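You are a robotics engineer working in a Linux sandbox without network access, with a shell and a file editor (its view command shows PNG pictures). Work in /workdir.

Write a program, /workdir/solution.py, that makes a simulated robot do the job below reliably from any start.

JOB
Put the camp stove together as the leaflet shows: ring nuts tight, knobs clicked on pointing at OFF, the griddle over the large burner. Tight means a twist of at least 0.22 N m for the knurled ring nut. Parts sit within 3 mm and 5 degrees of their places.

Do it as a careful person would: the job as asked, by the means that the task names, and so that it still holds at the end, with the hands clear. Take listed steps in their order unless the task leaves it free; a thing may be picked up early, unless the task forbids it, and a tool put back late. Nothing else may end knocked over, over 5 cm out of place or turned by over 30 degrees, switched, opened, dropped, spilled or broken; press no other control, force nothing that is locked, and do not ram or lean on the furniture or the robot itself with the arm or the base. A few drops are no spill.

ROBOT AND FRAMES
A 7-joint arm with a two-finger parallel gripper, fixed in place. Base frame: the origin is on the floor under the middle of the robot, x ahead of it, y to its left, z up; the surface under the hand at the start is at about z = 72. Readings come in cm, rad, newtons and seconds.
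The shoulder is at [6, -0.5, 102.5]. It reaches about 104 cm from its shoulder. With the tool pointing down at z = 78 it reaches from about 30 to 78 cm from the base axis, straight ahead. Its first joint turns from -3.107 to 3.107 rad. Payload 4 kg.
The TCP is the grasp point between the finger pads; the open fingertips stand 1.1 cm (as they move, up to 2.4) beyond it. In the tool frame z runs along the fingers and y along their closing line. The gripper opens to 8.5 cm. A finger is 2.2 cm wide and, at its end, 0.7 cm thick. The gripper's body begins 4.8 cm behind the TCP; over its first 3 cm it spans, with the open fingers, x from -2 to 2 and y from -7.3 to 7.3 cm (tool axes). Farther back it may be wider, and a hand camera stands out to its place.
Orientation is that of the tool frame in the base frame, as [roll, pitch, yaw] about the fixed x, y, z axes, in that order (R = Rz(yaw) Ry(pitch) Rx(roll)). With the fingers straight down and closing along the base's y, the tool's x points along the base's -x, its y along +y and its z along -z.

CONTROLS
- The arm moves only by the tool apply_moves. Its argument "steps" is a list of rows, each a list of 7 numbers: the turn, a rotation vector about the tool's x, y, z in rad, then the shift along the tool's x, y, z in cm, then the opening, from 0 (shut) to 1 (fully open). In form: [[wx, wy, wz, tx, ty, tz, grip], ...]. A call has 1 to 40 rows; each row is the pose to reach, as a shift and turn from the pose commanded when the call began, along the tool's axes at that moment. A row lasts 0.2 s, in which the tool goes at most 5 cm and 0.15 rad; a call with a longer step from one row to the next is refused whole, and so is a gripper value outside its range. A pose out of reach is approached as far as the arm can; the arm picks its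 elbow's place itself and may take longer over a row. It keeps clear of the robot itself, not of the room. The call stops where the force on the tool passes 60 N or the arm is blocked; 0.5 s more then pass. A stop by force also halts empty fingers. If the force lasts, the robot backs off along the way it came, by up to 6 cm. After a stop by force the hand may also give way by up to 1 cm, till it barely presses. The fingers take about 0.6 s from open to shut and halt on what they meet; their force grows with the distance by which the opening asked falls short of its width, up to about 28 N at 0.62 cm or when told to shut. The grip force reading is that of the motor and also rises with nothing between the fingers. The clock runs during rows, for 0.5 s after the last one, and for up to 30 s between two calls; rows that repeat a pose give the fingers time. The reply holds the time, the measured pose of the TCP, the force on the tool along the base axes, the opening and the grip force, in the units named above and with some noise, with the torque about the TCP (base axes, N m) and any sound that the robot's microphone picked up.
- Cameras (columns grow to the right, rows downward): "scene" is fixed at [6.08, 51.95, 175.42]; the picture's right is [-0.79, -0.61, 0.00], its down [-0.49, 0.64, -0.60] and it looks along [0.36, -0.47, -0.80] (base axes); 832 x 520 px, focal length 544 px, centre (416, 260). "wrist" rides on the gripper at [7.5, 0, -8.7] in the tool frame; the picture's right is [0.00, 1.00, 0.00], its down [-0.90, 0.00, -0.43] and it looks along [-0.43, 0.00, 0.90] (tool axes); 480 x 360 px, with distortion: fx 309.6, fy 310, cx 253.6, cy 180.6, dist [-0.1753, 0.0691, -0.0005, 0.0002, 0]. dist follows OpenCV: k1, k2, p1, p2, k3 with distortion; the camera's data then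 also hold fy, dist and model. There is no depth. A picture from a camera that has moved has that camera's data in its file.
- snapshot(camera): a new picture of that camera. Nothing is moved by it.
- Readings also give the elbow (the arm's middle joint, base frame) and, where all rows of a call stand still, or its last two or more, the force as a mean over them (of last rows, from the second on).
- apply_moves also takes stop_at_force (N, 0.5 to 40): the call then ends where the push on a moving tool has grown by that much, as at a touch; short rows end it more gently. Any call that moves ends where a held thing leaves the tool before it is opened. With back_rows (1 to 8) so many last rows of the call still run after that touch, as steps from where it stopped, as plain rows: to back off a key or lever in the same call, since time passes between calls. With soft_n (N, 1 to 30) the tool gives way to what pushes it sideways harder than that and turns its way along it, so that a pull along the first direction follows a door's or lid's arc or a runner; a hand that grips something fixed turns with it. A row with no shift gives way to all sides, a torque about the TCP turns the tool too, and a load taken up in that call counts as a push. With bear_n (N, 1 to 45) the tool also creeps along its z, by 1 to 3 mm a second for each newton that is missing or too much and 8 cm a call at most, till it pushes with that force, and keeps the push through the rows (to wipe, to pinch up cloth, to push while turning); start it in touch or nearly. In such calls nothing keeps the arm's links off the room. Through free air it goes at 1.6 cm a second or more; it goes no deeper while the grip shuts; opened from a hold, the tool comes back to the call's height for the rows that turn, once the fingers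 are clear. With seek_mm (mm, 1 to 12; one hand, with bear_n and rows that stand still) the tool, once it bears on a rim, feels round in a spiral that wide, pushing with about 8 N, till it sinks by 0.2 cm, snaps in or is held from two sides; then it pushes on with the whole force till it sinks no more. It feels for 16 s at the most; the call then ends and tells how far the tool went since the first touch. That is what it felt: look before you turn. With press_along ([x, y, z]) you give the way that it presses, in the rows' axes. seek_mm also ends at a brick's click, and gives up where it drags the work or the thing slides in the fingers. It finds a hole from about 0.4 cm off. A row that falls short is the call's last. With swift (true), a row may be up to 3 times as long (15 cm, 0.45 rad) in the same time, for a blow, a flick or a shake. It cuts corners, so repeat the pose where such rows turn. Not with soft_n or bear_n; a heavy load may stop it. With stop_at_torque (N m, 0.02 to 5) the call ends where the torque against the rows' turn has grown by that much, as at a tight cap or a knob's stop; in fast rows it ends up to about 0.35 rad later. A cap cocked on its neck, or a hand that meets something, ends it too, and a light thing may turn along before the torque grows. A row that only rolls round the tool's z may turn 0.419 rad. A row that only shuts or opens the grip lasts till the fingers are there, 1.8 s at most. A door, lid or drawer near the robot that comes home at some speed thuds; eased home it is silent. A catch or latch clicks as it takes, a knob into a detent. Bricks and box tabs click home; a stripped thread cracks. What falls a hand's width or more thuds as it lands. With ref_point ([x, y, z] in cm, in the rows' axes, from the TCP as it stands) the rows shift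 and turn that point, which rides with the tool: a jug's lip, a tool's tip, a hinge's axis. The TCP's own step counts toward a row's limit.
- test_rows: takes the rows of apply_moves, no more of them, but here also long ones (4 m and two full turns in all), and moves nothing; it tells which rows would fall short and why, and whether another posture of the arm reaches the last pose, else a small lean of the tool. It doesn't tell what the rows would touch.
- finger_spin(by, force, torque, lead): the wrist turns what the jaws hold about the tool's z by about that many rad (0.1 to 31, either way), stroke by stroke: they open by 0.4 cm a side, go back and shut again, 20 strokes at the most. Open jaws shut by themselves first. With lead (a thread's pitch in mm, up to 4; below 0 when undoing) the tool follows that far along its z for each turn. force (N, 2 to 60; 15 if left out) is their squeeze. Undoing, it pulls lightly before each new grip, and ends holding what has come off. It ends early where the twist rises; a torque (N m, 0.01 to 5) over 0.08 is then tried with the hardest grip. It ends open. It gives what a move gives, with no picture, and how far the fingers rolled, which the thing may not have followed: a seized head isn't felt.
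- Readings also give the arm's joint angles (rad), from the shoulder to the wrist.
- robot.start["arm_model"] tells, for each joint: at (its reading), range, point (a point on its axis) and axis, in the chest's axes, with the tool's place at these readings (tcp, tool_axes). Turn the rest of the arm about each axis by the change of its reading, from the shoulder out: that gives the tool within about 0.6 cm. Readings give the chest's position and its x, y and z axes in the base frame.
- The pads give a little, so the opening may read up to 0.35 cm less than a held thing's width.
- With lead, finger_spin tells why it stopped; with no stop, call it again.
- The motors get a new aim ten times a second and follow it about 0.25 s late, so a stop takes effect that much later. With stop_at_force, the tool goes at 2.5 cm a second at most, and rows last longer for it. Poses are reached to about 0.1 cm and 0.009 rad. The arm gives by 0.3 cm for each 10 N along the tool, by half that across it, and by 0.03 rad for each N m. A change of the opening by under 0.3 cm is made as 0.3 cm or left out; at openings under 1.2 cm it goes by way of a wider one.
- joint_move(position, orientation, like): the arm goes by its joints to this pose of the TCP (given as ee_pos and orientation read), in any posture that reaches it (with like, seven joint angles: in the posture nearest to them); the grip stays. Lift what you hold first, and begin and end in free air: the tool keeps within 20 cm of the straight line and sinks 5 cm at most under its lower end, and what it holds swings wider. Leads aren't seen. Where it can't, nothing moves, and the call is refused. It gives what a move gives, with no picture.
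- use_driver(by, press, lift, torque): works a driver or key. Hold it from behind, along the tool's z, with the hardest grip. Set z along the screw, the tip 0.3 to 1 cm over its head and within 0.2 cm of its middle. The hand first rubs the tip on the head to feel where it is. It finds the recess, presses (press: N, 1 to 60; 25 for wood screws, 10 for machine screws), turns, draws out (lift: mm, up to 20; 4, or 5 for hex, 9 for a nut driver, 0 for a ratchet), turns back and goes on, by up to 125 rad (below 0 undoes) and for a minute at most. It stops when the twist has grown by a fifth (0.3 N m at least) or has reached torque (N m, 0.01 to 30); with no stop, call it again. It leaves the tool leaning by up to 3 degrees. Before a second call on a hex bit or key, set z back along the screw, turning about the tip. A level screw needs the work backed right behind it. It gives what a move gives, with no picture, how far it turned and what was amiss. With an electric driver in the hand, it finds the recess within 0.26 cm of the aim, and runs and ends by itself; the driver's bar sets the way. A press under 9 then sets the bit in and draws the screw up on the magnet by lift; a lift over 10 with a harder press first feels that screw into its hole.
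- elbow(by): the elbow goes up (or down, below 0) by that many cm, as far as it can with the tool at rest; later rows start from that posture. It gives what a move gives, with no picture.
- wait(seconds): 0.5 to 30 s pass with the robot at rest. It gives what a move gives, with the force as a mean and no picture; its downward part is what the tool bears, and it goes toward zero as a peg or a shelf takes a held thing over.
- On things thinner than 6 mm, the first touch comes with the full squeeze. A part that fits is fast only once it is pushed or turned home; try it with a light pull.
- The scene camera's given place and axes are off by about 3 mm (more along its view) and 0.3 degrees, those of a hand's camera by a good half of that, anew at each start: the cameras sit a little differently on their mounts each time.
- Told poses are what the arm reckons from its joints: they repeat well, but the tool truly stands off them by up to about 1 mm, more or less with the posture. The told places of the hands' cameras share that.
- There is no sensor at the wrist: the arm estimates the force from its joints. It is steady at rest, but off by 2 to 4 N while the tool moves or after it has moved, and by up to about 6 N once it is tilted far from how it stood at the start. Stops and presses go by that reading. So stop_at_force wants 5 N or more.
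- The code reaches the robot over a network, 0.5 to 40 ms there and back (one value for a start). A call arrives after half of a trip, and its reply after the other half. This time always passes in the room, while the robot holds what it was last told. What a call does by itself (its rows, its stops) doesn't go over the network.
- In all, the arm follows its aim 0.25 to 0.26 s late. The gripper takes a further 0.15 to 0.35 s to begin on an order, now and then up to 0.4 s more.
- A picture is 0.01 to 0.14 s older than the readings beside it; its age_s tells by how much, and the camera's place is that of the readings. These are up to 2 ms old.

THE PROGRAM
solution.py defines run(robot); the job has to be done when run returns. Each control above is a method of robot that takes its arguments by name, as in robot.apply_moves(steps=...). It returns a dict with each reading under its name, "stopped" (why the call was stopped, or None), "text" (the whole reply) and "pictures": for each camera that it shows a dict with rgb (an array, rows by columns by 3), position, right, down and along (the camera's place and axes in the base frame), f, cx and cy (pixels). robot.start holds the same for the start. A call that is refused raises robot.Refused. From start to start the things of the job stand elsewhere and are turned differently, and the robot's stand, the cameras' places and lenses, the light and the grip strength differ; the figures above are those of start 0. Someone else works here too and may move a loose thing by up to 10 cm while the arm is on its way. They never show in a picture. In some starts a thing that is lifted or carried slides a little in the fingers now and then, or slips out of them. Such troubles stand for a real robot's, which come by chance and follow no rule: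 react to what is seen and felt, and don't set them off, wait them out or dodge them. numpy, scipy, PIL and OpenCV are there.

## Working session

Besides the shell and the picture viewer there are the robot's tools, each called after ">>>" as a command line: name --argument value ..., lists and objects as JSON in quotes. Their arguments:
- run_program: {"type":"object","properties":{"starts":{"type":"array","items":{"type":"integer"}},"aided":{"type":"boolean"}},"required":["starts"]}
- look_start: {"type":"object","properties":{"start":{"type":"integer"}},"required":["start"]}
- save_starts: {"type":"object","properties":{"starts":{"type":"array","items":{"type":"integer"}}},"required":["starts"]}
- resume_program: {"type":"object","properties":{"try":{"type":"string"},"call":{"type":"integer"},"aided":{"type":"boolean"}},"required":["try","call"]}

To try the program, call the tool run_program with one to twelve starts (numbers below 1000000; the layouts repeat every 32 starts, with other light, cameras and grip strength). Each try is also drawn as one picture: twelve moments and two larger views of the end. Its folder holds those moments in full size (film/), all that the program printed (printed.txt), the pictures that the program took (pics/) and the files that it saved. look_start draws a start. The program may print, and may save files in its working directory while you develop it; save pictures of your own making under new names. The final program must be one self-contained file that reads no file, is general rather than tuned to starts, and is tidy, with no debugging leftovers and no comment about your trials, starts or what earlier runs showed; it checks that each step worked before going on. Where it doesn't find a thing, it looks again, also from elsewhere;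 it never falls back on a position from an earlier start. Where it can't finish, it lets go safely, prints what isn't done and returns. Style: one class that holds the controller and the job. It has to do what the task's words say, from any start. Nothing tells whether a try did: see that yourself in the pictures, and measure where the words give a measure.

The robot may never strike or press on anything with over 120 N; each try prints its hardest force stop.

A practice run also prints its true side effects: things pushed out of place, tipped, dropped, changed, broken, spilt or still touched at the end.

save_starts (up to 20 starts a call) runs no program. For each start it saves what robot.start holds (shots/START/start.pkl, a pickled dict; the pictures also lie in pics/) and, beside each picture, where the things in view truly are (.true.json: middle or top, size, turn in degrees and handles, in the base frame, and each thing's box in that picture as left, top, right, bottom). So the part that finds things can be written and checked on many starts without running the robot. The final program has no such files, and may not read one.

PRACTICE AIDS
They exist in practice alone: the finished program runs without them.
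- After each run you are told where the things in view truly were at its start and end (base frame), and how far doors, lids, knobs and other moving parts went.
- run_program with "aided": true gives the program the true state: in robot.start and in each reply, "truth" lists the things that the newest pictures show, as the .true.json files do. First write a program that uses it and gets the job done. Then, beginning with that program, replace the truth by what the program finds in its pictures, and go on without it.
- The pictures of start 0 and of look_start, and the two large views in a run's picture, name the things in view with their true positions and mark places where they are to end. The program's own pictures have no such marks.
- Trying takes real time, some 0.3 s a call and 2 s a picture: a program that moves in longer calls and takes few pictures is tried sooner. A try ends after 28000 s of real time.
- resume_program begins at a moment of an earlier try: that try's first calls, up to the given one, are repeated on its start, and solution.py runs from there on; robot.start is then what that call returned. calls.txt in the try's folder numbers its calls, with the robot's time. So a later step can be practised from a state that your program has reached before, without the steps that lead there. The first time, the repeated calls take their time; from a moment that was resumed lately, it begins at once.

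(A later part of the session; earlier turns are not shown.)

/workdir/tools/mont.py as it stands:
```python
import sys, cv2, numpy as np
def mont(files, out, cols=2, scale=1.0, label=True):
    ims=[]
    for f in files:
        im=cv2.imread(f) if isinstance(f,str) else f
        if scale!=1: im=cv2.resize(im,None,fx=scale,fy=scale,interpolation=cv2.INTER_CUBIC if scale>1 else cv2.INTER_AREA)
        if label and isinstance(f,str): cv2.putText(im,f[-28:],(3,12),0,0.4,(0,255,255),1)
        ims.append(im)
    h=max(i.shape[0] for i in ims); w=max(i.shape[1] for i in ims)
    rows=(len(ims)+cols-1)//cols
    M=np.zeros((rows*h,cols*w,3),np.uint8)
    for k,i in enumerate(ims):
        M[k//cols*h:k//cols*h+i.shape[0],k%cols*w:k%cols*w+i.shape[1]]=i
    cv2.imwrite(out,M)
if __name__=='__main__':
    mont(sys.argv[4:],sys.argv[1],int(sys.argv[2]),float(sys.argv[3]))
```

>>> run_program --starts '[0,1,4,5,9,10,13,16,19,20,28,30]' --aided true

```text
start 0: the program ran to its end; ended at 93 s after 66 calls; force stops 0; side effects: none; picture: runs/009_start0/film.png
truly, at the start (base frame, cm): camp stove body middle [50.0, -1.2, 75.9], turned -90.0 degrees; drip bowl middle [66.2, -27.7, 72.7], turned 151.0 degrees; large burner cup middle [45.0, -54.6, 73.2], turned -125.0 degrees; large flame ring middle [48.4, -25.7, 72.7], turned -71.0 degrees; large burner top middle [31.0, 14.3, 72.6], turned 157.0 degrees; pan support middle [68.7, 29.5, 75.3], turned -106.0 degrees; drip bowl middle [66.5, -41.9, 72.7], turned 92.0 degrees; small burner cup middle [35.1, -14.6, 73.2], turned 138.0 degrees; small flame ring middle [51.5, -34.4, 72.7], turned 13.0 degrees; small burner top middle [43.6, -34.5, 72.6], turned -7.0 degrees; pan support middle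 [53.7, 42.8, 75.3], turned 164.0 degrees; short wind shield middle [65.9, 2.1, 78.0], turned -91.0 degrees; short wind shield middle [65.7, -12.7, 78.0], turned -91.0 degrees; long wind shield middle [70.0, -5.4, 78.0], turned -91.0 degrees; pitta griddle middle [49.4, 23.4, 73.8], turned -130.0 degrees; knurled ring nut middle [37.5, -23.1, 72.5], turned -63.0 degrees
truly, at the end (base frame, cm): camp stove body middle [50.0, -1.2, 75.9], turned -90.0 degrees; large burner cup middle [45.0, -54.6, 73.2], turned -125.0 degrees; large burner top middle [31.0, 14.3, 72.6], turned 157.0 degrees; pan support middle [68.7, 29.5, 75.3], turned -106.0 degrees; drip bowl middle [66.5, -41.9, 72.7], turned 92.0 degrees; small flame ring middle [51.5, -34.4, 72.7], turned 13.0 degrees; small burner top middle [43.6, -34.5, 72.6], turned -7.0 degrees; pan support middle [53.7, 42.8, 75.3], turned 164.0 degrees; short wind shield middle [65.9, 2.1, 78.0], turned -91.0 degrees; long wind shield middle [70.0, -5.4, 78.0], turned -91.0 degrees; pitta griddle middle [49.4, 23.4, 73.8], turned -130.0 degrees; control knob middle [42.8, -46.6, 73.1], turned 16.0 degrees; control knob middle [36.6, 35.2, 73.1], turned -91.0 degrees
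sweep 16.7 15.147485971450806 ['camp stove body', 'drip bowl', 'large burner cup', 'large flame ring', 'large burner top', 'pan support', 'drip bowl', 'small burner cup', 'small flame ring', 'small burner top', 'pan support', 'short wind shield', 'short wind shield', 'long wind shield', 'pitta griddle', 'knurled ring nut']
done 92.5 55.943927526474

start 1: the program ran to its end; ended at 91 s after 66 calls; force stops 0; side effects: none; picture: runs/009_start1/film.png
truly, at the start (base frame, cm): camp stove body middle [36.8, 31.3, 75.9], turned -44.0 degrees; drip bowl middle [53.6, 57.2, 72.7], turned -67.0 degrees; large burner cup middle [49.1, 1.5, 73.2], turned 30.0 degrees; large flame ring middle [59.0, -4.1, 72.7], turned -106.0 degrees; large burner top middle [1.2, 67.2, 72.6], turned 31.0 degrees; pan support middle [35.1, 60.5, 75.3], turned -122.0 degrees; drip bowl middle [71.8, 19.4, 72.7], turned 123.0 degrees; small burner cup middle [68.3, 30.1, 73.2], turned 168.0 degrees; small flame ring middle [67.5, 9.0, 72.7], turned -30.0 degrees; small burner top middle [61.4, 23.6, 72.6], turned -107.0 degrees; pan support middle [24.1, 73.5, 75.3], turned 8.0 degrees; short wind shield middle [44.2, 45.0, 78.0], turned -46.0 degrees; short wind shield middle [54.4, 34.2, 78.0], turned -46.0 degrees; long wind shield middle [52.4, 42.5, 78.0], turned -46.0 degrees; pitta griddle middle [15.0, 42.7, 73.8], turned -42.0 degrees; knurled ring nut middle [53.8, 7.9, 72.5], turned -129.0 degrees
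truly, at the end (base frame, cm): camp stove body middle [36.8, 31.3, 75.9], turned -44.0 degrees; drip bowl middle [53.6, 57.2, 72.7], turned -67.0 degrees; large burner cup middle [49.1, 1.5, 73.2], turned 30.0 degrees; large flame ring middle [59.0, -4.1, 72.7], turned -106.0 degrees; large burner top middle [1.2, 67.2, 72.6], turned 31.0 degrees; pan support middle [35.1, 60.5, 75.3], turned -122.0 degrees; drip bowl middle [71.8, 19.4, 72.7], turned 123.0 degrees; small burner cup middle [68.3, 30.1, 73.2], turned 168.0 degrees; small flame ring middle [67.5, 9.0, 72.7], turned -30.0 degrees; small burner top middle [61.4, 23.6, 72.6], turned -107.0 degrees; pan support middle [24.1, 73.5, 75.3], turned 8.0 degrees; short wind shield middle [44.2, 45.0, 78.0], turned -46.0 degrees; short wind shield middle [54.4, 34.2, 78.0], turned -46.0 degrees; long wind shield middle [52.4, 42.5, 78.0], turned -46.0 degrees; pitta griddle middle [15.0, 42.7, 73.8], turned -42.0 degrees; knurled ring nut middle [53.8, 7.9, 72.5], turned -129.0 degrees
sweep 16.6 13.889720678329468 ['camp stove body', 'drip bowl', 'large burner cup', 'large flame ring', 'large burner top', 'pan support', 'drip bowl', 'small burner cup', 'small flame ring', 'small burner top', 'pan support', 'short wind shield', 'short wind shield', 'long wind shield', 'pitta griddle', 'knurled ring nut']
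done 91.3 65.77573156356812

start 4: the program ran to its end; ended at 91 s after 66 calls; force stops 0; side effects: none; picture: runs/009_start4/film.png
truly, at the start (base frame, cm): camp stove body middle [42.1, 42.1, 75.9], turned -45.0 degrees; drip bowl middle [75.9, 1.3, 72.7], turned 97.0 degrees; large burner cup middle [36.3, 27.4, 73.2], turned 140.0 degrees; large flame ring middle [55.6, 9.7, 72.7], turned -115.0 degrees; large burner top middle [12.2, 71.9, 72.6], turned 90.0 degrees; pan support middle [56.9, 67.3, 75.3], turned -128.0 degrees; drip bowl middle [81.8, 20.8, 72.7], turned 5.0 degrees; small burner cup middle [67.7, 43.0, 73.2], turned -79.0 degrees; small flame ring middle [57.6, 20.7, 72.7], turned -70.0 degrees; small burner top middle [66.7, 34.6, 72.6], turned 146.0 degrees; pan support middle [48.3, 81.1, 75.3], turned 85.0 degrees; short wind shield middle [46.1, 59.1, 78.0], turned -45.0 degrees; short wind shield middle [56.6, 48.7, 78.0], turned -45.0 degrees; long wind shield middle [54.3, 56.9, 78.0], turned -45.0 degrees; pitta griddle middle [26.7, 65.9, 73.8], turned 62.0 degrees; knurled ring nut middle [49.5, 19.6, 72.5], turned 78.0 degrees
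truly, at the end (base frame, cm): camp stove body middle [42.1, 42.1, 75.9], turned -45.0 degrees; drip bowl middle [75.9, 1.3, 72.7], turned 97.0 degrees; large burner cup middle [36.3, 27.4, 73.2], turned 140.0 degrees; large flame ring middle [55.6, 9.7, 72.7], turned -115.0 degrees; large burner top middle [12.2, 71.9, 72.6], turned 90.0 degrees; pan support middle [56.9, 67.3, 75.3], turned -128.0 degrees; drip bowl middle [81.8, 20.8, 72.7], turned 5.0 degrees; small burner cup middle [67.7, 43.0, 73.2], turned -79.0 degrees; small flame ring middle [57.6, 20.7, 72.7], turned -70.0 degrees; small burner top middle [66.7, 34.6, 72.6], turned 146.0 degrees; pan support middle [48.3, 81.1, 75.3], turned 85.0 degrees; short wind shield middle [46.1, 59.1, 78.0], turned -45.0 degrees; short wind shield middle [56.6, 48.7, 78.0], turned -45.0 degrees; long wind shield middle [54.3, 56.9, 78.0], turned -45.0 degrees; pitta griddle middle [26.7, 65.9, 73.8], turned 62.0 degrees; knurled ring nut middle [49.5, 19.6, 72.5], turned 78.0 degrees
sweep 17.6 17.0255024433136 ['camp stove body', 'drip bowl', 'large burner cup', 'large flame ring', 'large burner top', 'pan support', 'drip bowl', 'small burner cup', 'small flame ring', 'small burner top', 'pan support', 'short wind shield', 'short wind shield', 'long wind shield', 'pitta griddle', 'knurled ring nut']
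done 91.4 62.24967122077942

start 5: the program ran to its end; ended at 94 s after 66 calls; force stops 0; side effects: none; picture: runs/009_start5/film.png
truly, at the start (base frame, cm): camp stove body middle [31.5, 45.7, 75.9], turned -45.0 degrees; drip bowl middle [68.6, 12.0, 72.7], turned -18.0 degrees; large burner cup middle [44.5, 17.5, 73.2], turned -36.0 degrees; large flame ring middle [51.2, 22.5, 72.7], turned 145.0 degrees; large burner top middle [7.6, 50.5, 72.6], turned 140.0 degrees; pan support middle [35.4, 75.7, 75.3], turned -72.0 degrees; drip bowl middle [66.5, 35.3, 72.7], turned -66.0 degrees; small burner cup middle [31.3, 24.8, 73.2], turned 27.0 degrees; small flame ring middle [45.0, 29.5, 72.7], turned 165.0 degrees; small burner top middle [52.1, 12.7, 72.6], turned 13.0 degrees; pan support middle [20.0, 85.0, 75.3], turned 26.0 degrees; short wind shield middle [42.5, 55.2, 78.0], turned -40.0 degrees; short wind shield middle [53.9, 45.7, 78.0], turned -40.0 degrees; long wind shield middle [50.9, 53.7, 78.0], turned -40.0 degrees; pitta griddle middle [11.9, 62.5, 73.8], turned -46.0 degrees; knurled ring nut middle [38.7, 21.6, 72.5], turned 86.0 degrees
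truly, at the end (base frame, cm): camp stove body middle [31.5, 45.7, 75.9], turned -45.0 degrees; drip bowl middle [68.6, 12.0, 72.7], turned -18.0 degrees; large burner cup middle [44.5, 17.5, 73.2], turned -36.0 degrees; large flame ring middle [51.2, 22.5, 72.7], turned 145.0 degrees; large burner top middle [7.6, 50.5, 72.6], turned 140.0 degrees; pan support middle [35.4, 75.7, 75.3], turned -72.0 degrees; drip bowl middle [66.5, 35.3, 72.7], turned -66.0 degrees; small burner cup middle [31.3, 24.8, 73.2], turned 27.0 degrees; small flame ring middle [45.0, 29.5, 72.7], turned 165.0 degrees; small burner top middle [52.1, 12.7, 72.6], turned 13.0 degrees; pan support middle [20.0, 85.0, 75.3], turned 26.0 degrees; short wind shield middle [42.5, 55.2, 78.0], turned -40.0 degrees; short wind shield middle [53.9, 45.7, 78.0], turned -40.0 degrees; long wind shield middle [50.9, 53.7, 78.0], turned -40.0 degrees; pitta griddle middle [11.9, 62.5, 73.8], turned -46.0 degrees; knurled ring nut middle [38.7, 21.6, 72.5], turned 86.0 degrees
sweep 18.3 16.519999980926514 ['camp stove body', 'drip bowl', 'large burner cup', 'large flame ring', 'large burner top', 'pan support', 'drip bowl', 'small burner cup', 'small flame ring', 'small burner top', 'pan support', 'short wind shield', 'short wind shield', 'long wind shield', 'pitta griddle', 'knurled ring nut']
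done 94.1 54.47757411003113

start 9: the program ran to its end; ended at 85 s after 66 calls; force stops 0; side effects: none; picture: runs/009_start9/film.png
truly, at the start (base frame, cm): camp stove body middle [35.3, 42.2, 75.9], turned -45.0 degrees; drip bowl middle [73.7, 27.2, 72.7], turned 150.0 degrees; large burner cup middle [46.7, 24.5, 73.2], turned 67.0 degrees; large flame ring middle [46.4, 6.0, 72.7], turned -13.0 degrees; large burner top middle [10.8, 41.8, 72.6], turned -80.0 degrees; pan support middle [48.6, 71.3, 75.3], turned 48.0 degrees; drip bowl middle [74.7, 4.0, 72.7], turned -78.0 degrees; small burner cup middle [24.6, 28.5, 73.2], turned -101.0 degrees; small flame ring middle [65.2, 35.6, 72.7], turned -9.0 degrees; small burner top middle [55.5, 16.7, 72.6], turned 52.0 degrees; pan support middle [29.9, 76.2, 75.3], turned 42.0 degrees; short wind shield middle [42.7, 56.7, 78.0], turned -45.0 degrees; short wind shield middle [53.1, 46.2, 78.0], turned -45.0 degrees; long wind shield middle [50.9, 54.4, 78.0], turned -45.0 degrees; pitta griddle middle [14.8, 61.5, 73.8], turned -25.0 degrees; knurled ring nut middle [38.4, 17.8, 72.5], turned 109.0 degrees
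truly, at the end (base frame, cm): camp stove body middle [35.3, 42.2, 75.9], turned -45.0 degrees; drip bowl middle [73.7, 27.2, 72.7], turned 150.0 degrees; large burner cup middle [46.7, 24.5, 73.2], turned 67.0 degrees; large flame ring middle [46.4, 6.0, 72.7], turned -13.0 degrees; large burner top middle [10.8, 41.8, 72.6], turned -80.0 degrees; pan support middle [48.6, 71.3, 75.3], turned 48.0 degrees; drip bowl middle [74.7, 4.0, 72.7], turned -78.0 degrees; small burner cup middle [24.6, 28.5, 73.2], turned -101.0 degrees; small flame ring middle [65.2, 35.6, 72.7], turned -9.0 degrees; small burner top middle [55.5, 16.7, 72.6], turned 52.0 degrees; pan support middle [29.9, 76.2, 75.3], turned 42.0 degrees; short wind shield middle [42.7, 56.7, 78.0], turned -45.0 degrees; short wind shield middle [53.1, 46.2, 78.0], turned -45.0 degrees; long wind shield middle [50.9, 54.4, 78.0], turned -45.0 degrees; pitta griddle middle [14.8, 61.5, 73.8], turned -25.0 degrees; knurled ring nut middle [38.4, 17.8, 72.5], turned 109.0 degrees
sweep 17.4 15.670186758041382 ['camp stove body', 'drip bowl', 'large burner cup', 'large flame ring', 'large burner top', 'pan support', 'drip bowl', 'small burner cup', 'small flame ring', 'small burner top', 'pan support', 'short wind shield', 'short wind shield', 'long wind shield', 'pitta griddle', 'knurled ring nut']
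done 84.8 63.03004193305969

start 10: the program ran to its end; ended at 82 s after 66 calls; force stops 0; side effects: none; picture: runs/009_start10/film.png
truly, at the start (base frame, cm): camp stove body middle [28.2, 31.2, 75.9], turned 137.0 degrees; drip bowl middle [60.9, 31.1, 72.7], turned -24.0 degrees; large burner cup middle [44.9, 18.2, 73.2], turned 5.0 degrees; large flame ring middle [48.7, 1.4, 72.7], turned 114.0 degrees; large burner top middle [5.0, 44.9, 72.6], turned -25.0 degrees; pan support middle [28.3, 61.3, 75.3], turned -44.0 degrees; drip bowl middle [77.1, 22.3, 72.7], turned -42.0 degrees; small burner cup middle [77.9, 8.3, 73.2], turned -16.0 degrees; small flame ring middle [58.7, 19.0, 72.7], turned -99.0 degrees; small burner top middle [67.1, 14.5, 72.6], turned -86.0 degrees; pan support middle [15.8, 71.3, 75.3], turned -28.0 degrees; short wind shield middle [41.7, 53.5, 78.0], turned -33.0 degrees; short wind shield middle [54.1, 45.4, 78.0], turned -33.0 degrees; long wind shield middle [50.2, 53.0, 78.0], turned -33.0 degrees; pitta griddle middle [13.5, 53.5, 73.8], turned -48.0 degrees; knurled ring nut middle [41.0, 9.1, 72.5], turned 113.0 degrees
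truly, at the end (base frame, cm): camp stove body middle [28.2, 31.2, 75.9], turned 137.0 degrees; drip bowl middle [60.9, 31.1, 72.7], turned -24.0 degrees; large burner cup middle [44.9, 18.2, 73.2], turned 5.0 degrees; large flame ring middle [48.7, 1.4, 72.7], turned 114.0 degrees; large burner top middle [5.0, 44.9, 72.6], turned -25.0 degrees; pan support middle [28.3, 61.3, 75.3], turned -44.0 degrees; drip bowl middle [77.1, 22.3, 72.7], turned -42.0 degrees; small burner cup middle [77.9, 8.3, 73.2], turned -16.0 degrees; small burner top middle [67.1, 14.5, 72.6], turned -86.0 degrees; pan support middle [15.8, 71.3, 75.3], turned -28.0 degrees; short wind shield middle [41.7, 53.5, 78.0], turned -33.0 degrees; short wind shield middle [54.1, 45.4, 78.0], turned -33.0 degrees; long wind shield middle [50.2, 53.0, 78.0], turned -33.0 degrees; pitta griddle middle [13.5, 53.5, 73.8], turned -48.0 degrees; knurled ring nut middle [41.0, 9.1, 72.5], turned 113.0 degrees; control knob middle [-0.6, 49.2, 73.1], turned -150.0 degrees
sweep 18.1 18.024818420410156 ['camp stove body', 'drip bowl', 'large burner cup', 'large flame ring', 'large burner top', 'pan support', 'drip bowl', 'small burner cup', 'small flame ring', 'small burner top', 'pan support', 'short wind shield', 'short wind shield', 'long wind shield', 'pitta griddle', 'knurled ring nut']
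done 81.5 61.24455261230469

start 13: the program ran to its end; ended at 92 s after 66 calls; force stops 0; side effects: none; picture: runs/009_start13/film.png
truly, at the start (base frame, cm): camp stove body middle [44.6, 0.0, 75.9], turned -90.0 degrees; drip bowl middle [64.1, -19.4, 72.7], turned -101.0 degrees; large burner cup middle [28.5, -36.5, 73.2], turned 10.0 degrees; large flame ring middle [37.5, -37.1, 72.7], turned -32.0 degrees; large burner top middle [28.5, 18.9, 72.6], turned 179.0 degrees; pan support middle [53.8, 25.3, 75.3], turned -84.0 degrees; drip bowl middle [62.2, -37.5, 72.7], turned 44.0 degrees; small burner cup middle [29.2, -0.1, 73.2], turned -153.0 degrees; small flame ring middle [49.5, -35.0, 72.7], turned -54.0 degrees; small burner top middle [29.8, -19.8, 72.6], turned 113.0 degrees; pan support middle [71.9, 29.5, 75.3], turned -24.0 degrees; short wind shield middle [61.7, 9.2, 78.0], turned -82.0 degrees; short wind shield middle [63.7, -5.5, 78.0], turned -82.0 degrees; long wind shield middle [66.9, 2.4, 78.0], turned -82.0 degrees; pitta griddle middle [40.2, 22.6, 73.8], turned 88.0 degrees; knurled ring nut middle [40.5, -24.0, 72.5], turned -100.0 degrees
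truly, at the end (base frame, cm): camp stove body middle [44.6, 0.0, 75.9], turned -90.0 degrees; drip bowl middle [64.1, -19.4, 72.7], turned -101.0 degrees; large burner cup middle [28.5, -36.5, 73.2], turned 10.0 degrees; large flame ring middle [37.5, -37.1, 72.7], turned -32.0 degrees; large burner top middle [28.5, 18.9, 72.6], turned 179.0 degrees; pan support middle [53.8, 25.3, 75.3], turned -84.0 degrees; drip bowl middle [62.2, -37.5, 72.7], turned 44.0 degrees; small burner cup middle [29.2, -0.1, 73.2], turned -153.0 degrees; small flame ring middle [49.5, -35.0, 72.7], turned -54.0 degrees; small burner top middle [29.8, -19.8, 72.6], turned 113.0 degrees; pan support middle [71.9, 29.5, 75.3], turned -24.0 degrees; short wind shield middle [61.7, 9.2, 78.0], turned -82.0 degrees; short wind shield middle [63.7, -5.5, 78.0], turned -82.0 degrees; long wind shield middle [66.9, 2.4, 78.0], turned -82.0 degrees; pitta griddle middle [40.2, 22.6, 73.8], turned 88.0 degrees; knurled ring nut middle [40.5, -24.0, 72.5], turned -100.0 degrees
sweep 17.2 15.612900972366333 ['camp stove body', 'drip bowl', 'large burner cup', 'large flame ring', 'large burner top', 'pan support', 'drip bowl', 'small burner cup', 'small flame ring', 'small burner top', 'pan support', 'short wind shield', 'short wind shield', 'long wind shield', 'pitta griddle', 'knurled ring nut']
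done 92.3 56.14315223693848

start 16: the program ran to its end; ended at 89 s after 66 calls; force stops 0; side effects: none; picture: runs/009_start16/film.png
truly, at the start (base frame, cm): camp stove body middle [34.7, 28.0, 75.9], turned 135.0 degrees; drip bowl middle [66.2, 23.6, 72.7], turned -51.0 degrees; large burner cup middle [63.3, -6.4, 73.2], turned 123.0 degrees; large flame ring middle [49.9, 2.6, 72.7], turned 93.0 degrees; large burner top middle [5.3, 44.0, 72.6], turned 106.0 degrees; pan support middle [35.5, 64.7, 75.3], turned 165.0 degrees; drip bowl middle [78.1, 14.7, 72.7], turned -130.0 degrees; small burner cup middle [58.9, 50.3, 73.2], turned -151.0 degrees; small flame ring middle [67.4, 10.2, 72.7], turned 93.0 degrees; small burner top middle [84.1, 7.7, 72.6], turned -44.0 degrees; pan support middle [19.1, 74.4, 75.3], turned -138.0 degrees; short wind shield middle [41.8, 46.8, 78.0], turned -54.0 degrees; short wind shield middle [50.4, 34.7, 78.0], turned -54.0 degrees; long wind shield middle [49.6, 43.2, 78.0], turned -54.0 degrees; pitta griddle middle [18.0, 48.4, 73.8], turned -36.0 degrees; knurled ring nut middle [45.1, 8.2, 72.5], turned 131.0 degrees
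truly, at the end (base frame, cm): camp stove body middle [34.7, 28.0, 75.9], turned 135.0 degrees; drip bowl middle [66.2, 23.6, 72.7], turned -51.0 degrees; large burner cup middle [63.3, -6.4, 73.2], turned 123.0 degrees; large flame ring middle [49.9, 2.6, 72.7], turned 93.0 degrees; large burner top middle [5.3, 44.0, 72.6], turned 106.0 degrees; pan support middle [35.5, 64.7, 75.3], turned 165.0 degrees; drip bowl middle [78.1, 14.7, 72.7], turned -130.0 degrees; small burner cup middle [58.9, 50.3, 73.2], turned -151.0 degrees; small flame ring middle [67.4, 10.2, 72.7], turned 93.0 degrees; small burner top middle [84.1, 7.7, 72.6], turned -44.0 degrees; pan support middle [19.1, 74.4, 75.3], turned -138.0 degrees; short wind shield middle [41.8, 46.8, 78.0], turned -54.0 degrees; short wind shield middle [50.4, 34.7, 78.0], turned -54.0 degrees; long wind shield middle [49.6, 43.2, 78.0], turned -54.0 degrees; pitta griddle middle [18.0, 48.4, 73.8], turned -36.0 degrees; knurled ring nut middle [45.1, 8.2, 72.5], turned 131.0 degrees
sweep 17.2 16.072728157043457 ['camp stove body', 'drip bowl', 'large burner cup', 'large flame ring', 'large burner top', 'pan support', 'drip bowl', 'small burner cup', 'small flame ring', 'small burner top', 'pan support', 'short wind shield', 'short wind shield', 'long wind shield', 'pitta griddle', 'knurled ring nut']
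done 88.8 66.60553479194641

start 19: the program ran to its end; ended at 79 s after 66 calls; force stops 0; side effects: none; picture: runs/009_start19/film.png
truly, at the start (base frame, cm): camp stove body middle [59.6, 10.0, 75.9], turned -89.0 degrees; drip bowl middle [88.0, 13.7, 72.7], turned -69.0 degrees; large burner cup middle [43.5, 11.8, 73.2], turned -37.0 degrees; large flame ring middle [48.1, -17.5, 72.7], turned 23.0 degrees; large burner top middle [50.1, 58.2, 72.6], turned -154.0 degrees; pan support middle [84.7, 33.7, 75.3], turned -101.0 degrees; drip bowl middle [75.4, -24.5, 72.7], turned -15.0 degrees; small burner cup middle [60.2, -18.0, 73.2], turned -75.0 degrees; small flame ring middle [65.9, -24.0, 72.7], turned -91.0 degrees; small burner top middle [49.7, -26.0, 72.6], turned -165.0 degrees; pan support middle [73.4, 53.6, 75.3], turned 101.0 degrees; short wind shield middle [74.2, 10.5, 78.0], turned -90.0 degrees; short wind shield middle [74.1, -4.3, 78.0], turned -90.0 degrees; long wind shield middle [78.4, 3.1, 78.0], turned -90.0 degrees; pitta griddle middle [57.9, 34.7, 73.8], turned 15.0 degrees; knurled ring nut middle [45.0, -4.2, 72.5], turned -107.0 degrees
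truly, at the end (base frame, cm): camp stove body middle [59.6, 10.0, 75.9], turned -89.0 degrees; drip bowl middle [88.0, 13.7, 72.7], turned -69.0 degrees; large burner cup middle [43.5, 11.8, 73.2], turned -37.0 degrees; large flame ring middle [48.1, -17.5, 72.7], turned 23.0 degrees; large burner top middle [50.1, 58.2, 72.6], turned -154.0 degrees; pan support middle [84.7, 33.7, 75.3], turned -101.0 degrees; drip bowl middle [75.4, -24.5, 72.7], turned -15.0 degrees; small burner cup middle [60.2, -18.0, 73.2], turned -75.0 degrees; small flame ring middle [65.9, -24.0, 72.7], turned -91.0 degrees; small burner top middle [49.7, -26.0, 72.6], turned -165.0 degrees; pan support middle [73.4, 53.6, 75.3], turned 101.0 degrees; short wind shield middle [74.2, 10.5, 78.0], turned -90.0 degrees; short wind shield middle [74.1, -4.3, 78.0], turned -90.0 degrees; long wind shield middle [78.4, 3.1, 78.0], turned -90.0 degrees; pitta griddle middle [57.9, 34.7, 73.8], turned 15.0 degrees; knurled ring nut middle [45.0, -4.2, 72.5], turned -107.0 degrees
sweep 17.3 15.335394144058228 ['camp stove body', 'drip bowl', 'large burner cup', 'large flame ring', 'large burner top', 'pan support', 'drip bowl', 'small burner cup', 'small flame ring', 'small burner top', 'pan support', 'short wind shield', 'short wind shield', 'long wind shield', 'pitta griddle', 'knurled ring nut']
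done 78.7 54.73280477523804

start 20: the program ran to its end; ended at 89 s after 66 calls; force stops 0; side effects: none; picture: runs/009_start20/film.png
truly, at the start (base frame, cm): camp stove body middle [38.0, -3.6, 75.9], turned 86.0 degrees; drip bowl middle [59.6, -28.1, 72.7], turned -73.0 degrees; large burner cup middle [42.8, -57.6, 73.2], turned 9.0 degrees; large flame ring middle [36.2, -38.3, 72.7], turned 6.0 degrees; large burner top middle [44.8, 35.4, 72.6], turned -88.0 degrees; pan support middle [57.0, 18.5, 75.3], turned -90.0 degrees; drip bowl middle [56.9, -51.9, 72.7], turned 105.0 degrees; small burner cup middle [44.8, -34.9, 73.2], turned -76.0 degrees; small flame ring middle [33.7, -30.6, 72.7], turned -110.0 degrees; small burner top middle [33.8, -49.4, 72.6], turned -44.0 degrees; pan support middle [57.3, 34.6, 75.3], turned -120.0 degrees; short wind shield middle [60.0, 3.3, 78.0], turned -65.0 degrees; short wind shield middle [66.3, -10.1, 78.0], turned -65.0 degrees; long wind shield middle [66.9, -1.7, 78.0], turned -65.0 degrees; pitta griddle middle [40.5, 21.0, 73.8], turned -89.0 degrees; knurled ring nut middle [37.1, -24.1, 72.5], turned 26.0 degrees
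truly, at the end (base frame, cm): camp stove body middle [38.0, -3.6, 75.9], turned 86.0 degrees; drip bowl middle [59.6, -28.1, 72.7], turned -73.0 degrees; large burner cup middle [42.8, -57.6, 73.2], turned 9.0 degrees; large flame ring middle [36.2, -38.3, 72.7], turned 6.0 degrees; large burner top middle [44.8, 35.4, 72.6], turned -88.0 degrees; pan support middle [57.0, 18.5, 75.3], turned -90.0 degrees; drip bowl middle [56.9, -51.9, 72.7], turned 105.0 degrees; small burner cup middle [44.8, -34.9, 73.2], turned -76.0 degrees; small flame ring middle [33.7, -30.6, 72.7], turned -110.0 degrees; small burner top middle [33.8, -49.4, 72.6], turned -44.0 degrees; pan support middle [57.3, 34.6, 75.3], turned -120.0 degrees; short wind shield middle [60.0, 3.3, 78.0], turned -65.0 degrees; short wind shield middle [66.3, -10.1, 78.0], turned -65.0 degrees; long wind shield middle [66.9, -1.7, 78.0], turned -65.0 degrees; pitta griddle middle [40.5, 21.0, 73.8], turned -89.0 degrees; knurled ring nut middle [37.1, -24.1, 72.5], turned 26.0 degrees
sweep 16.8 14.649965524673462 ['camp stove body', 'drip bowl', 'large burner cup', 'large flame ring', 'large burner top', 'pan support', 'drip bowl', 'small burner cup', 'small flame ring', 'small burner top', 'pan support', 'short wind shield', 'short wind shield', 'long wind shield', 'pitta griddle', 'knurled ring nut']
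done 88.9 64.49015283584595

start 28: the program ran to its end; ended at 86 s after 66 calls; force stops 0; side effects: none; picture: runs/009_start28/film.png
truly, at the start (base frame, cm): camp stove body middle [35.6, -19.5, 75.9], turned -137.0 degrees; drip bowl middle [9.5, -64.1, 72.7], turned -52.0 degrees; large burner cup middle [13.0, -36.6, 73.2], turned 158.0 degrees; large flame ring middle [19.7, -47.6, 72.7], turned -136.0 degrees; large burner top middle [72.2, 0.5, 72.6], turned -138.0 degrees; pan support middle [64.0, -16.6, 75.3], turned -135.0 degrees; drip bowl middle [22.3, -69.2, 72.7], turned -120.0 degrees; small burner cup middle [32.2, -53.9, 73.2], turned -141.0 degrees; small flame ring middle [28.3, -60.4, 72.7], turned -138.0 degrees; small burner top middle [-1.5, -42.4, 72.6], turned 131.0 degrees; pan support middle [81.8, -18.7, 75.3], turned -121.0 degrees; short wind shield middle [52.5, -27.3, 78.0], turned -108.0 degrees; short wind shield middle [47.9, -41.3, 78.0], turned -108.0 degrees; long wind shield middle [54.2, -35.6, 78.0], turned -108.0 degrees; pitta griddle middle [51.6, 0.8, 73.8], turned -135.0 degrees; knurled ring nut middle [13.7, -27.3, 72.5], turned -123.0 degrees
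truly, at the end (base frame, cm): camp stove body middle [35.6, -19.5, 75.9], turned -137.0 degrees; drip bowl middle [9.5, -64.1, 72.7], turned -52.0 degrees; large burner cup middle [13.0, -36.6, 73.2], turned 158.0 degrees; large flame ring middle [19.7, -47.6, 72.7], turned -136.0 degrees; large burner top middle [72.2, 0.5, 72.6], turned -138.0 degrees; pan support middle [64.0, -16.6, 75.3], turned -135.0 degrees; drip bowl middle [22.3, -69.2, 72.7], turned -120.0 degrees; small burner cup middle [32.2, -53.9, 73.2], turned -141.0 degrees; small flame ring middle [28.3, -60.4, 72.7], turned -138.0 degrees; small burner top middle [-1.5, -42.4, 72.6], turned 131.0 degrees; pan support middle [81.8, -18.7, 75.3], turned -121.0 degrees; short wind shield middle [52.5, -27.3, 78.0], turned -108.0 degrees; short wind shield middle [47.9, -41.3, 78.0], turned -108.0 degrees; long wind shield middle [54.2, -35.6, 78.0], turned -108.0 degrees; pitta griddle middle [51.6, 0.8, 73.8], turned -135.0 degrees; knurled ring nut middle [13.7, -27.3, 72.5], turned -123.0 degrees
sweep 16.9 16.03331446647644 ['camp stove body', 'drip bowl', 'large burner cup', 'large flame ring', 'large burner top', 'pan support', 'drip bowl', 'small burner cup', 'small flame ring', 'small burner top', 'pan support', 'short wind shield', 'short wind shield', 'long wind shield', 'pitta griddle', 'knurled ring nut']
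done 85.8 59.886547565460205

start 30: the program ran to its end; ended at 90 s after 66 calls; force stops 0; side effects: none; picture: runs/009_start30/film.png
truly, at the start (base frame, cm): camp stove body middle [38.6, 34.9, 75.9], turned -40.0 degrees; drip bowl middle [67.3, 56.4, 72.7], turned 123.0 degrees; large burner cup middle [77.0, -5.5, 73.2], turned -61.0 degrees; large flame ring middle [56.5, 4.8, 72.7], turned 112.0 degrees; large burner top middle [8.3, 60.9, 72.6], turned -66.0 degrees; pan support middle [36.3, 68.2, 75.3], turned -10.0 degrees; drip bowl middle [68.1, 15.8, 72.7], turned 107.0 degrees; small burner cup middle [78.4, 26.0, 73.2], turned 120.0 degrees; small flame ring middle [76.2, 8.0, 72.7], turned 153.0 degrees; small burner top middle [85.9, 9.1, 72.6], turned 131.0 degrees; pan support middle [14.7, 76.2, 75.3], turned 100.0 degrees; short wind shield middle [47.7, 50.9, 78.0], turned -48.0 degrees; short wind shield middle [57.7, 39.9, 78.0], turned -48.0 degrees; long wind shield middle [55.8, 48.2, 78.0], turned -48.0 degrees; pitta griddle middle [20.3, 50.2, 73.8], turned -43.0 degrees; knurled ring nut middle [51.4, 11.3, 72.5], turned 34.0 degrees
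truly, at the end (base frame, cm): camp stove body middle [38.6, 34.9, 75.9], turned -40.0 degrees; drip bowl middle [67.3, 56.4, 72.7], turned 123.0 degrees; large burner cup middle [77.0, -5.5, 73.2], turned -61.0 degrees; large flame ring middle [56.5, 4.8, 72.7], turned 112.0 degrees; large burner top middle [8.3, 60.9, 72.6], turned -66.0 degrees; pan support middle [36.3, 68.2, 75.3], turned -10.0 degrees; drip bowl middle [68.1, 15.8, 72.7], turned 107.0 degrees; small burner cup middle [78.4, 26.0, 73.2], turned 120.0 degrees; small flame ring middle [76.2, 8.0, 72.7], turned 153.0 degrees; small burner top middle [85.9, 9.1, 72.6], turned 131.0 degrees; pan support middle [14.7, 76.2, 75.3], turned 100.0 degrees; short wind shield middle [47.7, 50.9, 78.0], turned -48.0 degrees; short wind shield middle [57.7, 39.9, 78.0], turned -48.0 degrees; long wind shield middle [55.8, 48.2, 78.0], turned -48.0 degrees; pitta griddle middle [20.3, 50.2, 73.8], turned -43.0 degrees; knurled ring nut middle [51.4, 11.3, 72.5], turned 34.0 degrees
sweep 17.8 15.425254344940186 ['camp stove body', 'drip bowl', 'large burner cup', 'large flame ring', 'large burner top', 'pan support', 'drip bowl', 'small burner cup', 'small flame ring', 'small burner top', 'pan support', 'short wind shield', 'short wind shield', 'long wind shield', 'pitta griddle', 'knurled ring nut']
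done 89.6 55.20407795906067
```

```bash
cd /workdir && python3 tools/mont.py tmp/a.png 4 1 runs/009_start30/v_00[3-6]_*.png runs/009_start20/v_00[2-5]_*.png runs/009_start19/v_00[3-6]_*.png runs/009_start28/v_00[1-4]_*.png
```

```text
(no output)
```

View /workdir/tmp/a.png

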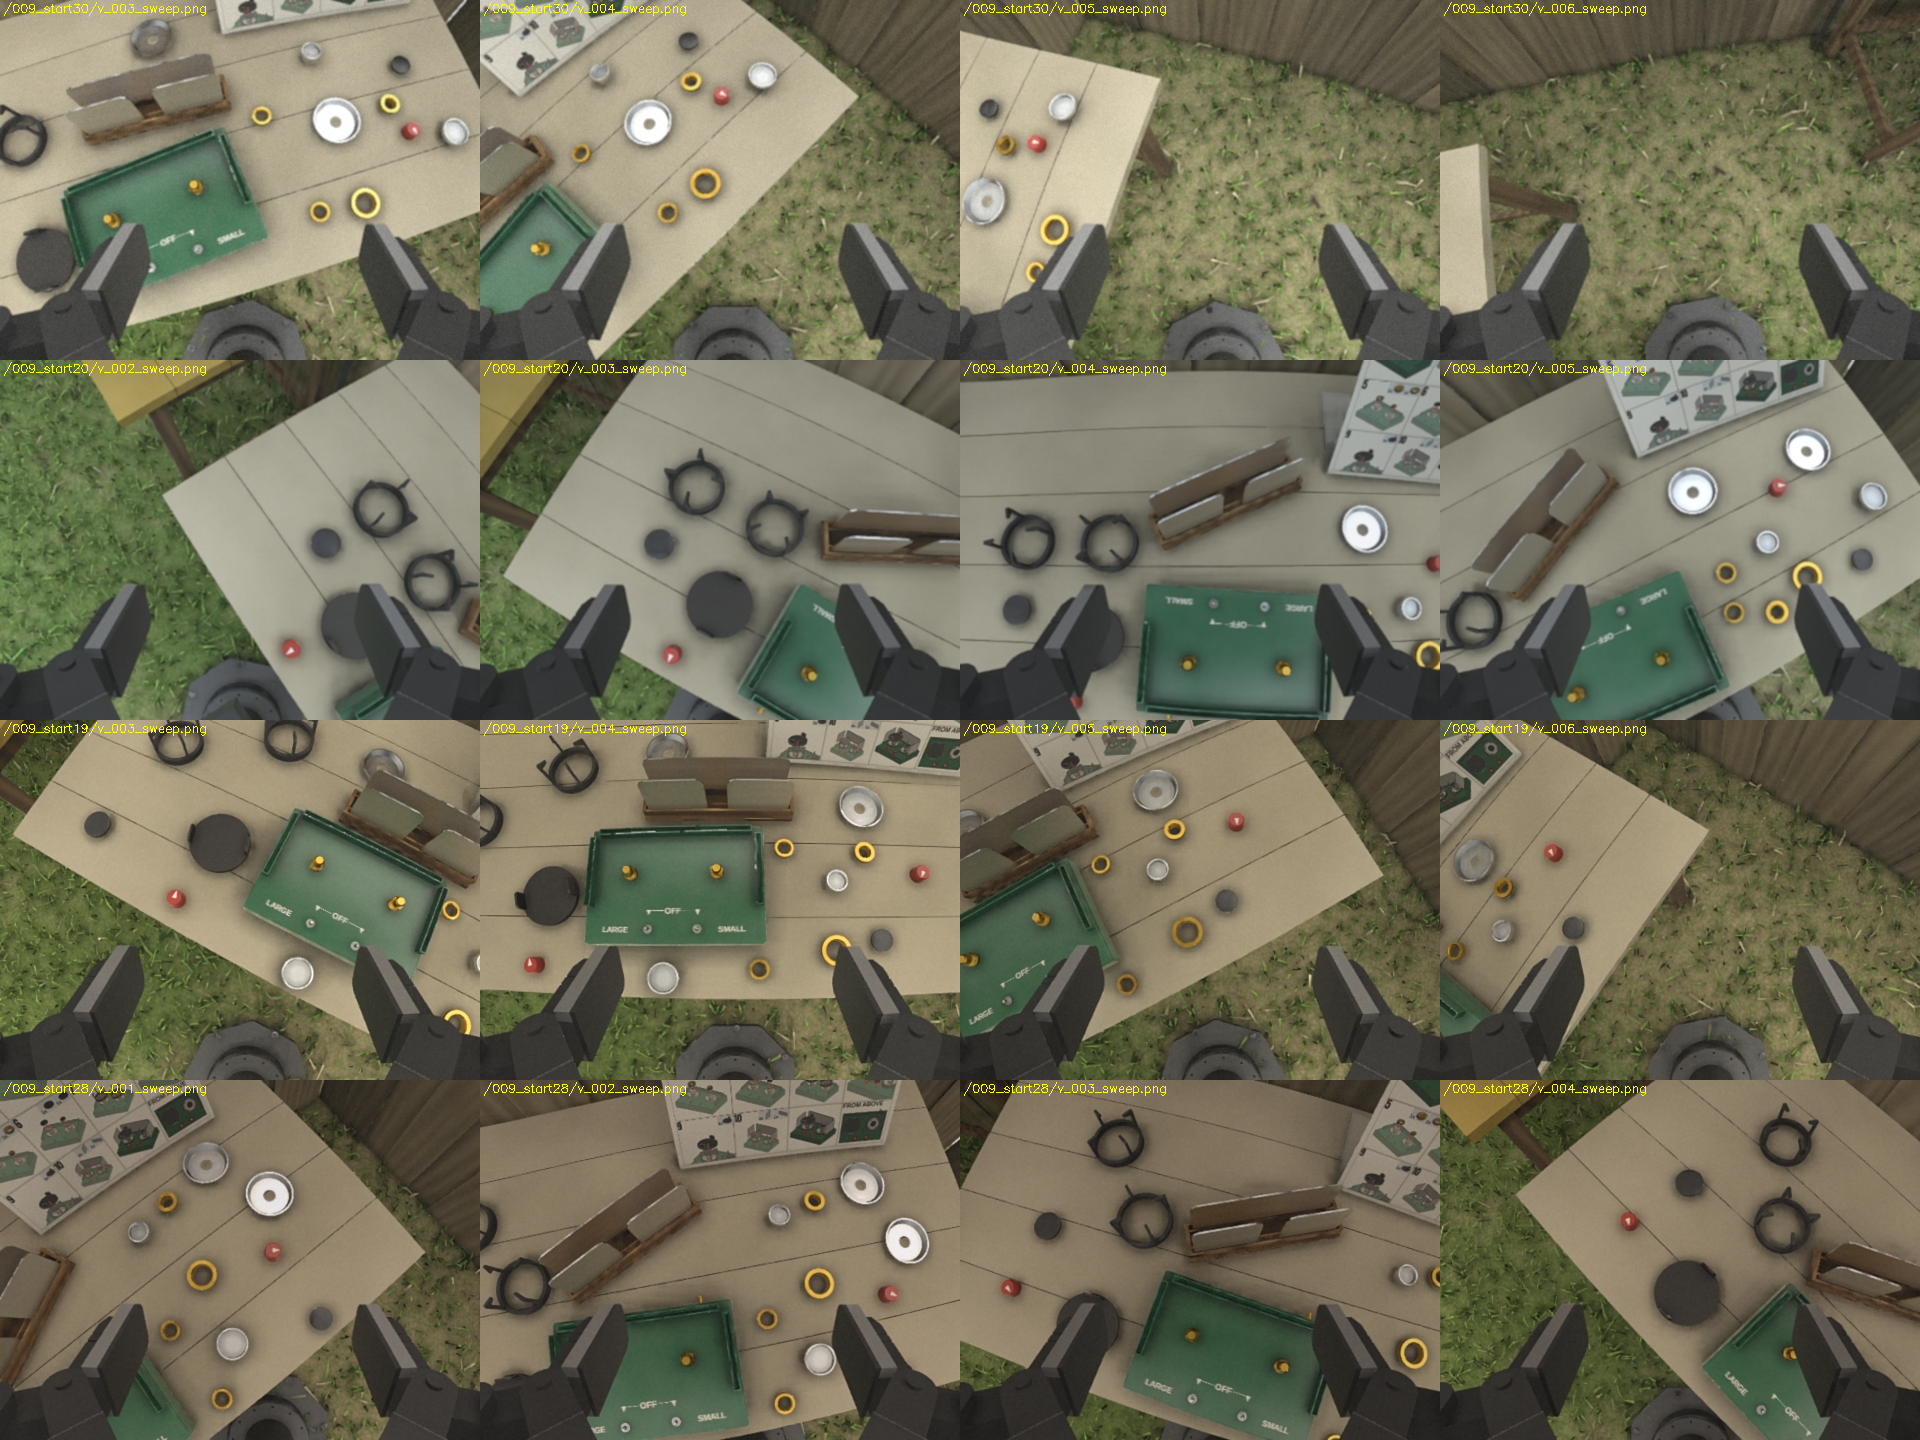

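```bash
cd /workdir && python3 tools/mont.py tmp/a.png 4 1 runs/009_start20/v_009*.png runs/009_start20/v_01[0-3]*.png runs/009_start20/v_01[5-7]*.png runs/009_start28/v_01[0-1]*.png runs/009_start28/v_01[6-9]*.png runs/009_start19/v_01[7-8]*.png
```

```text
(no output)
```

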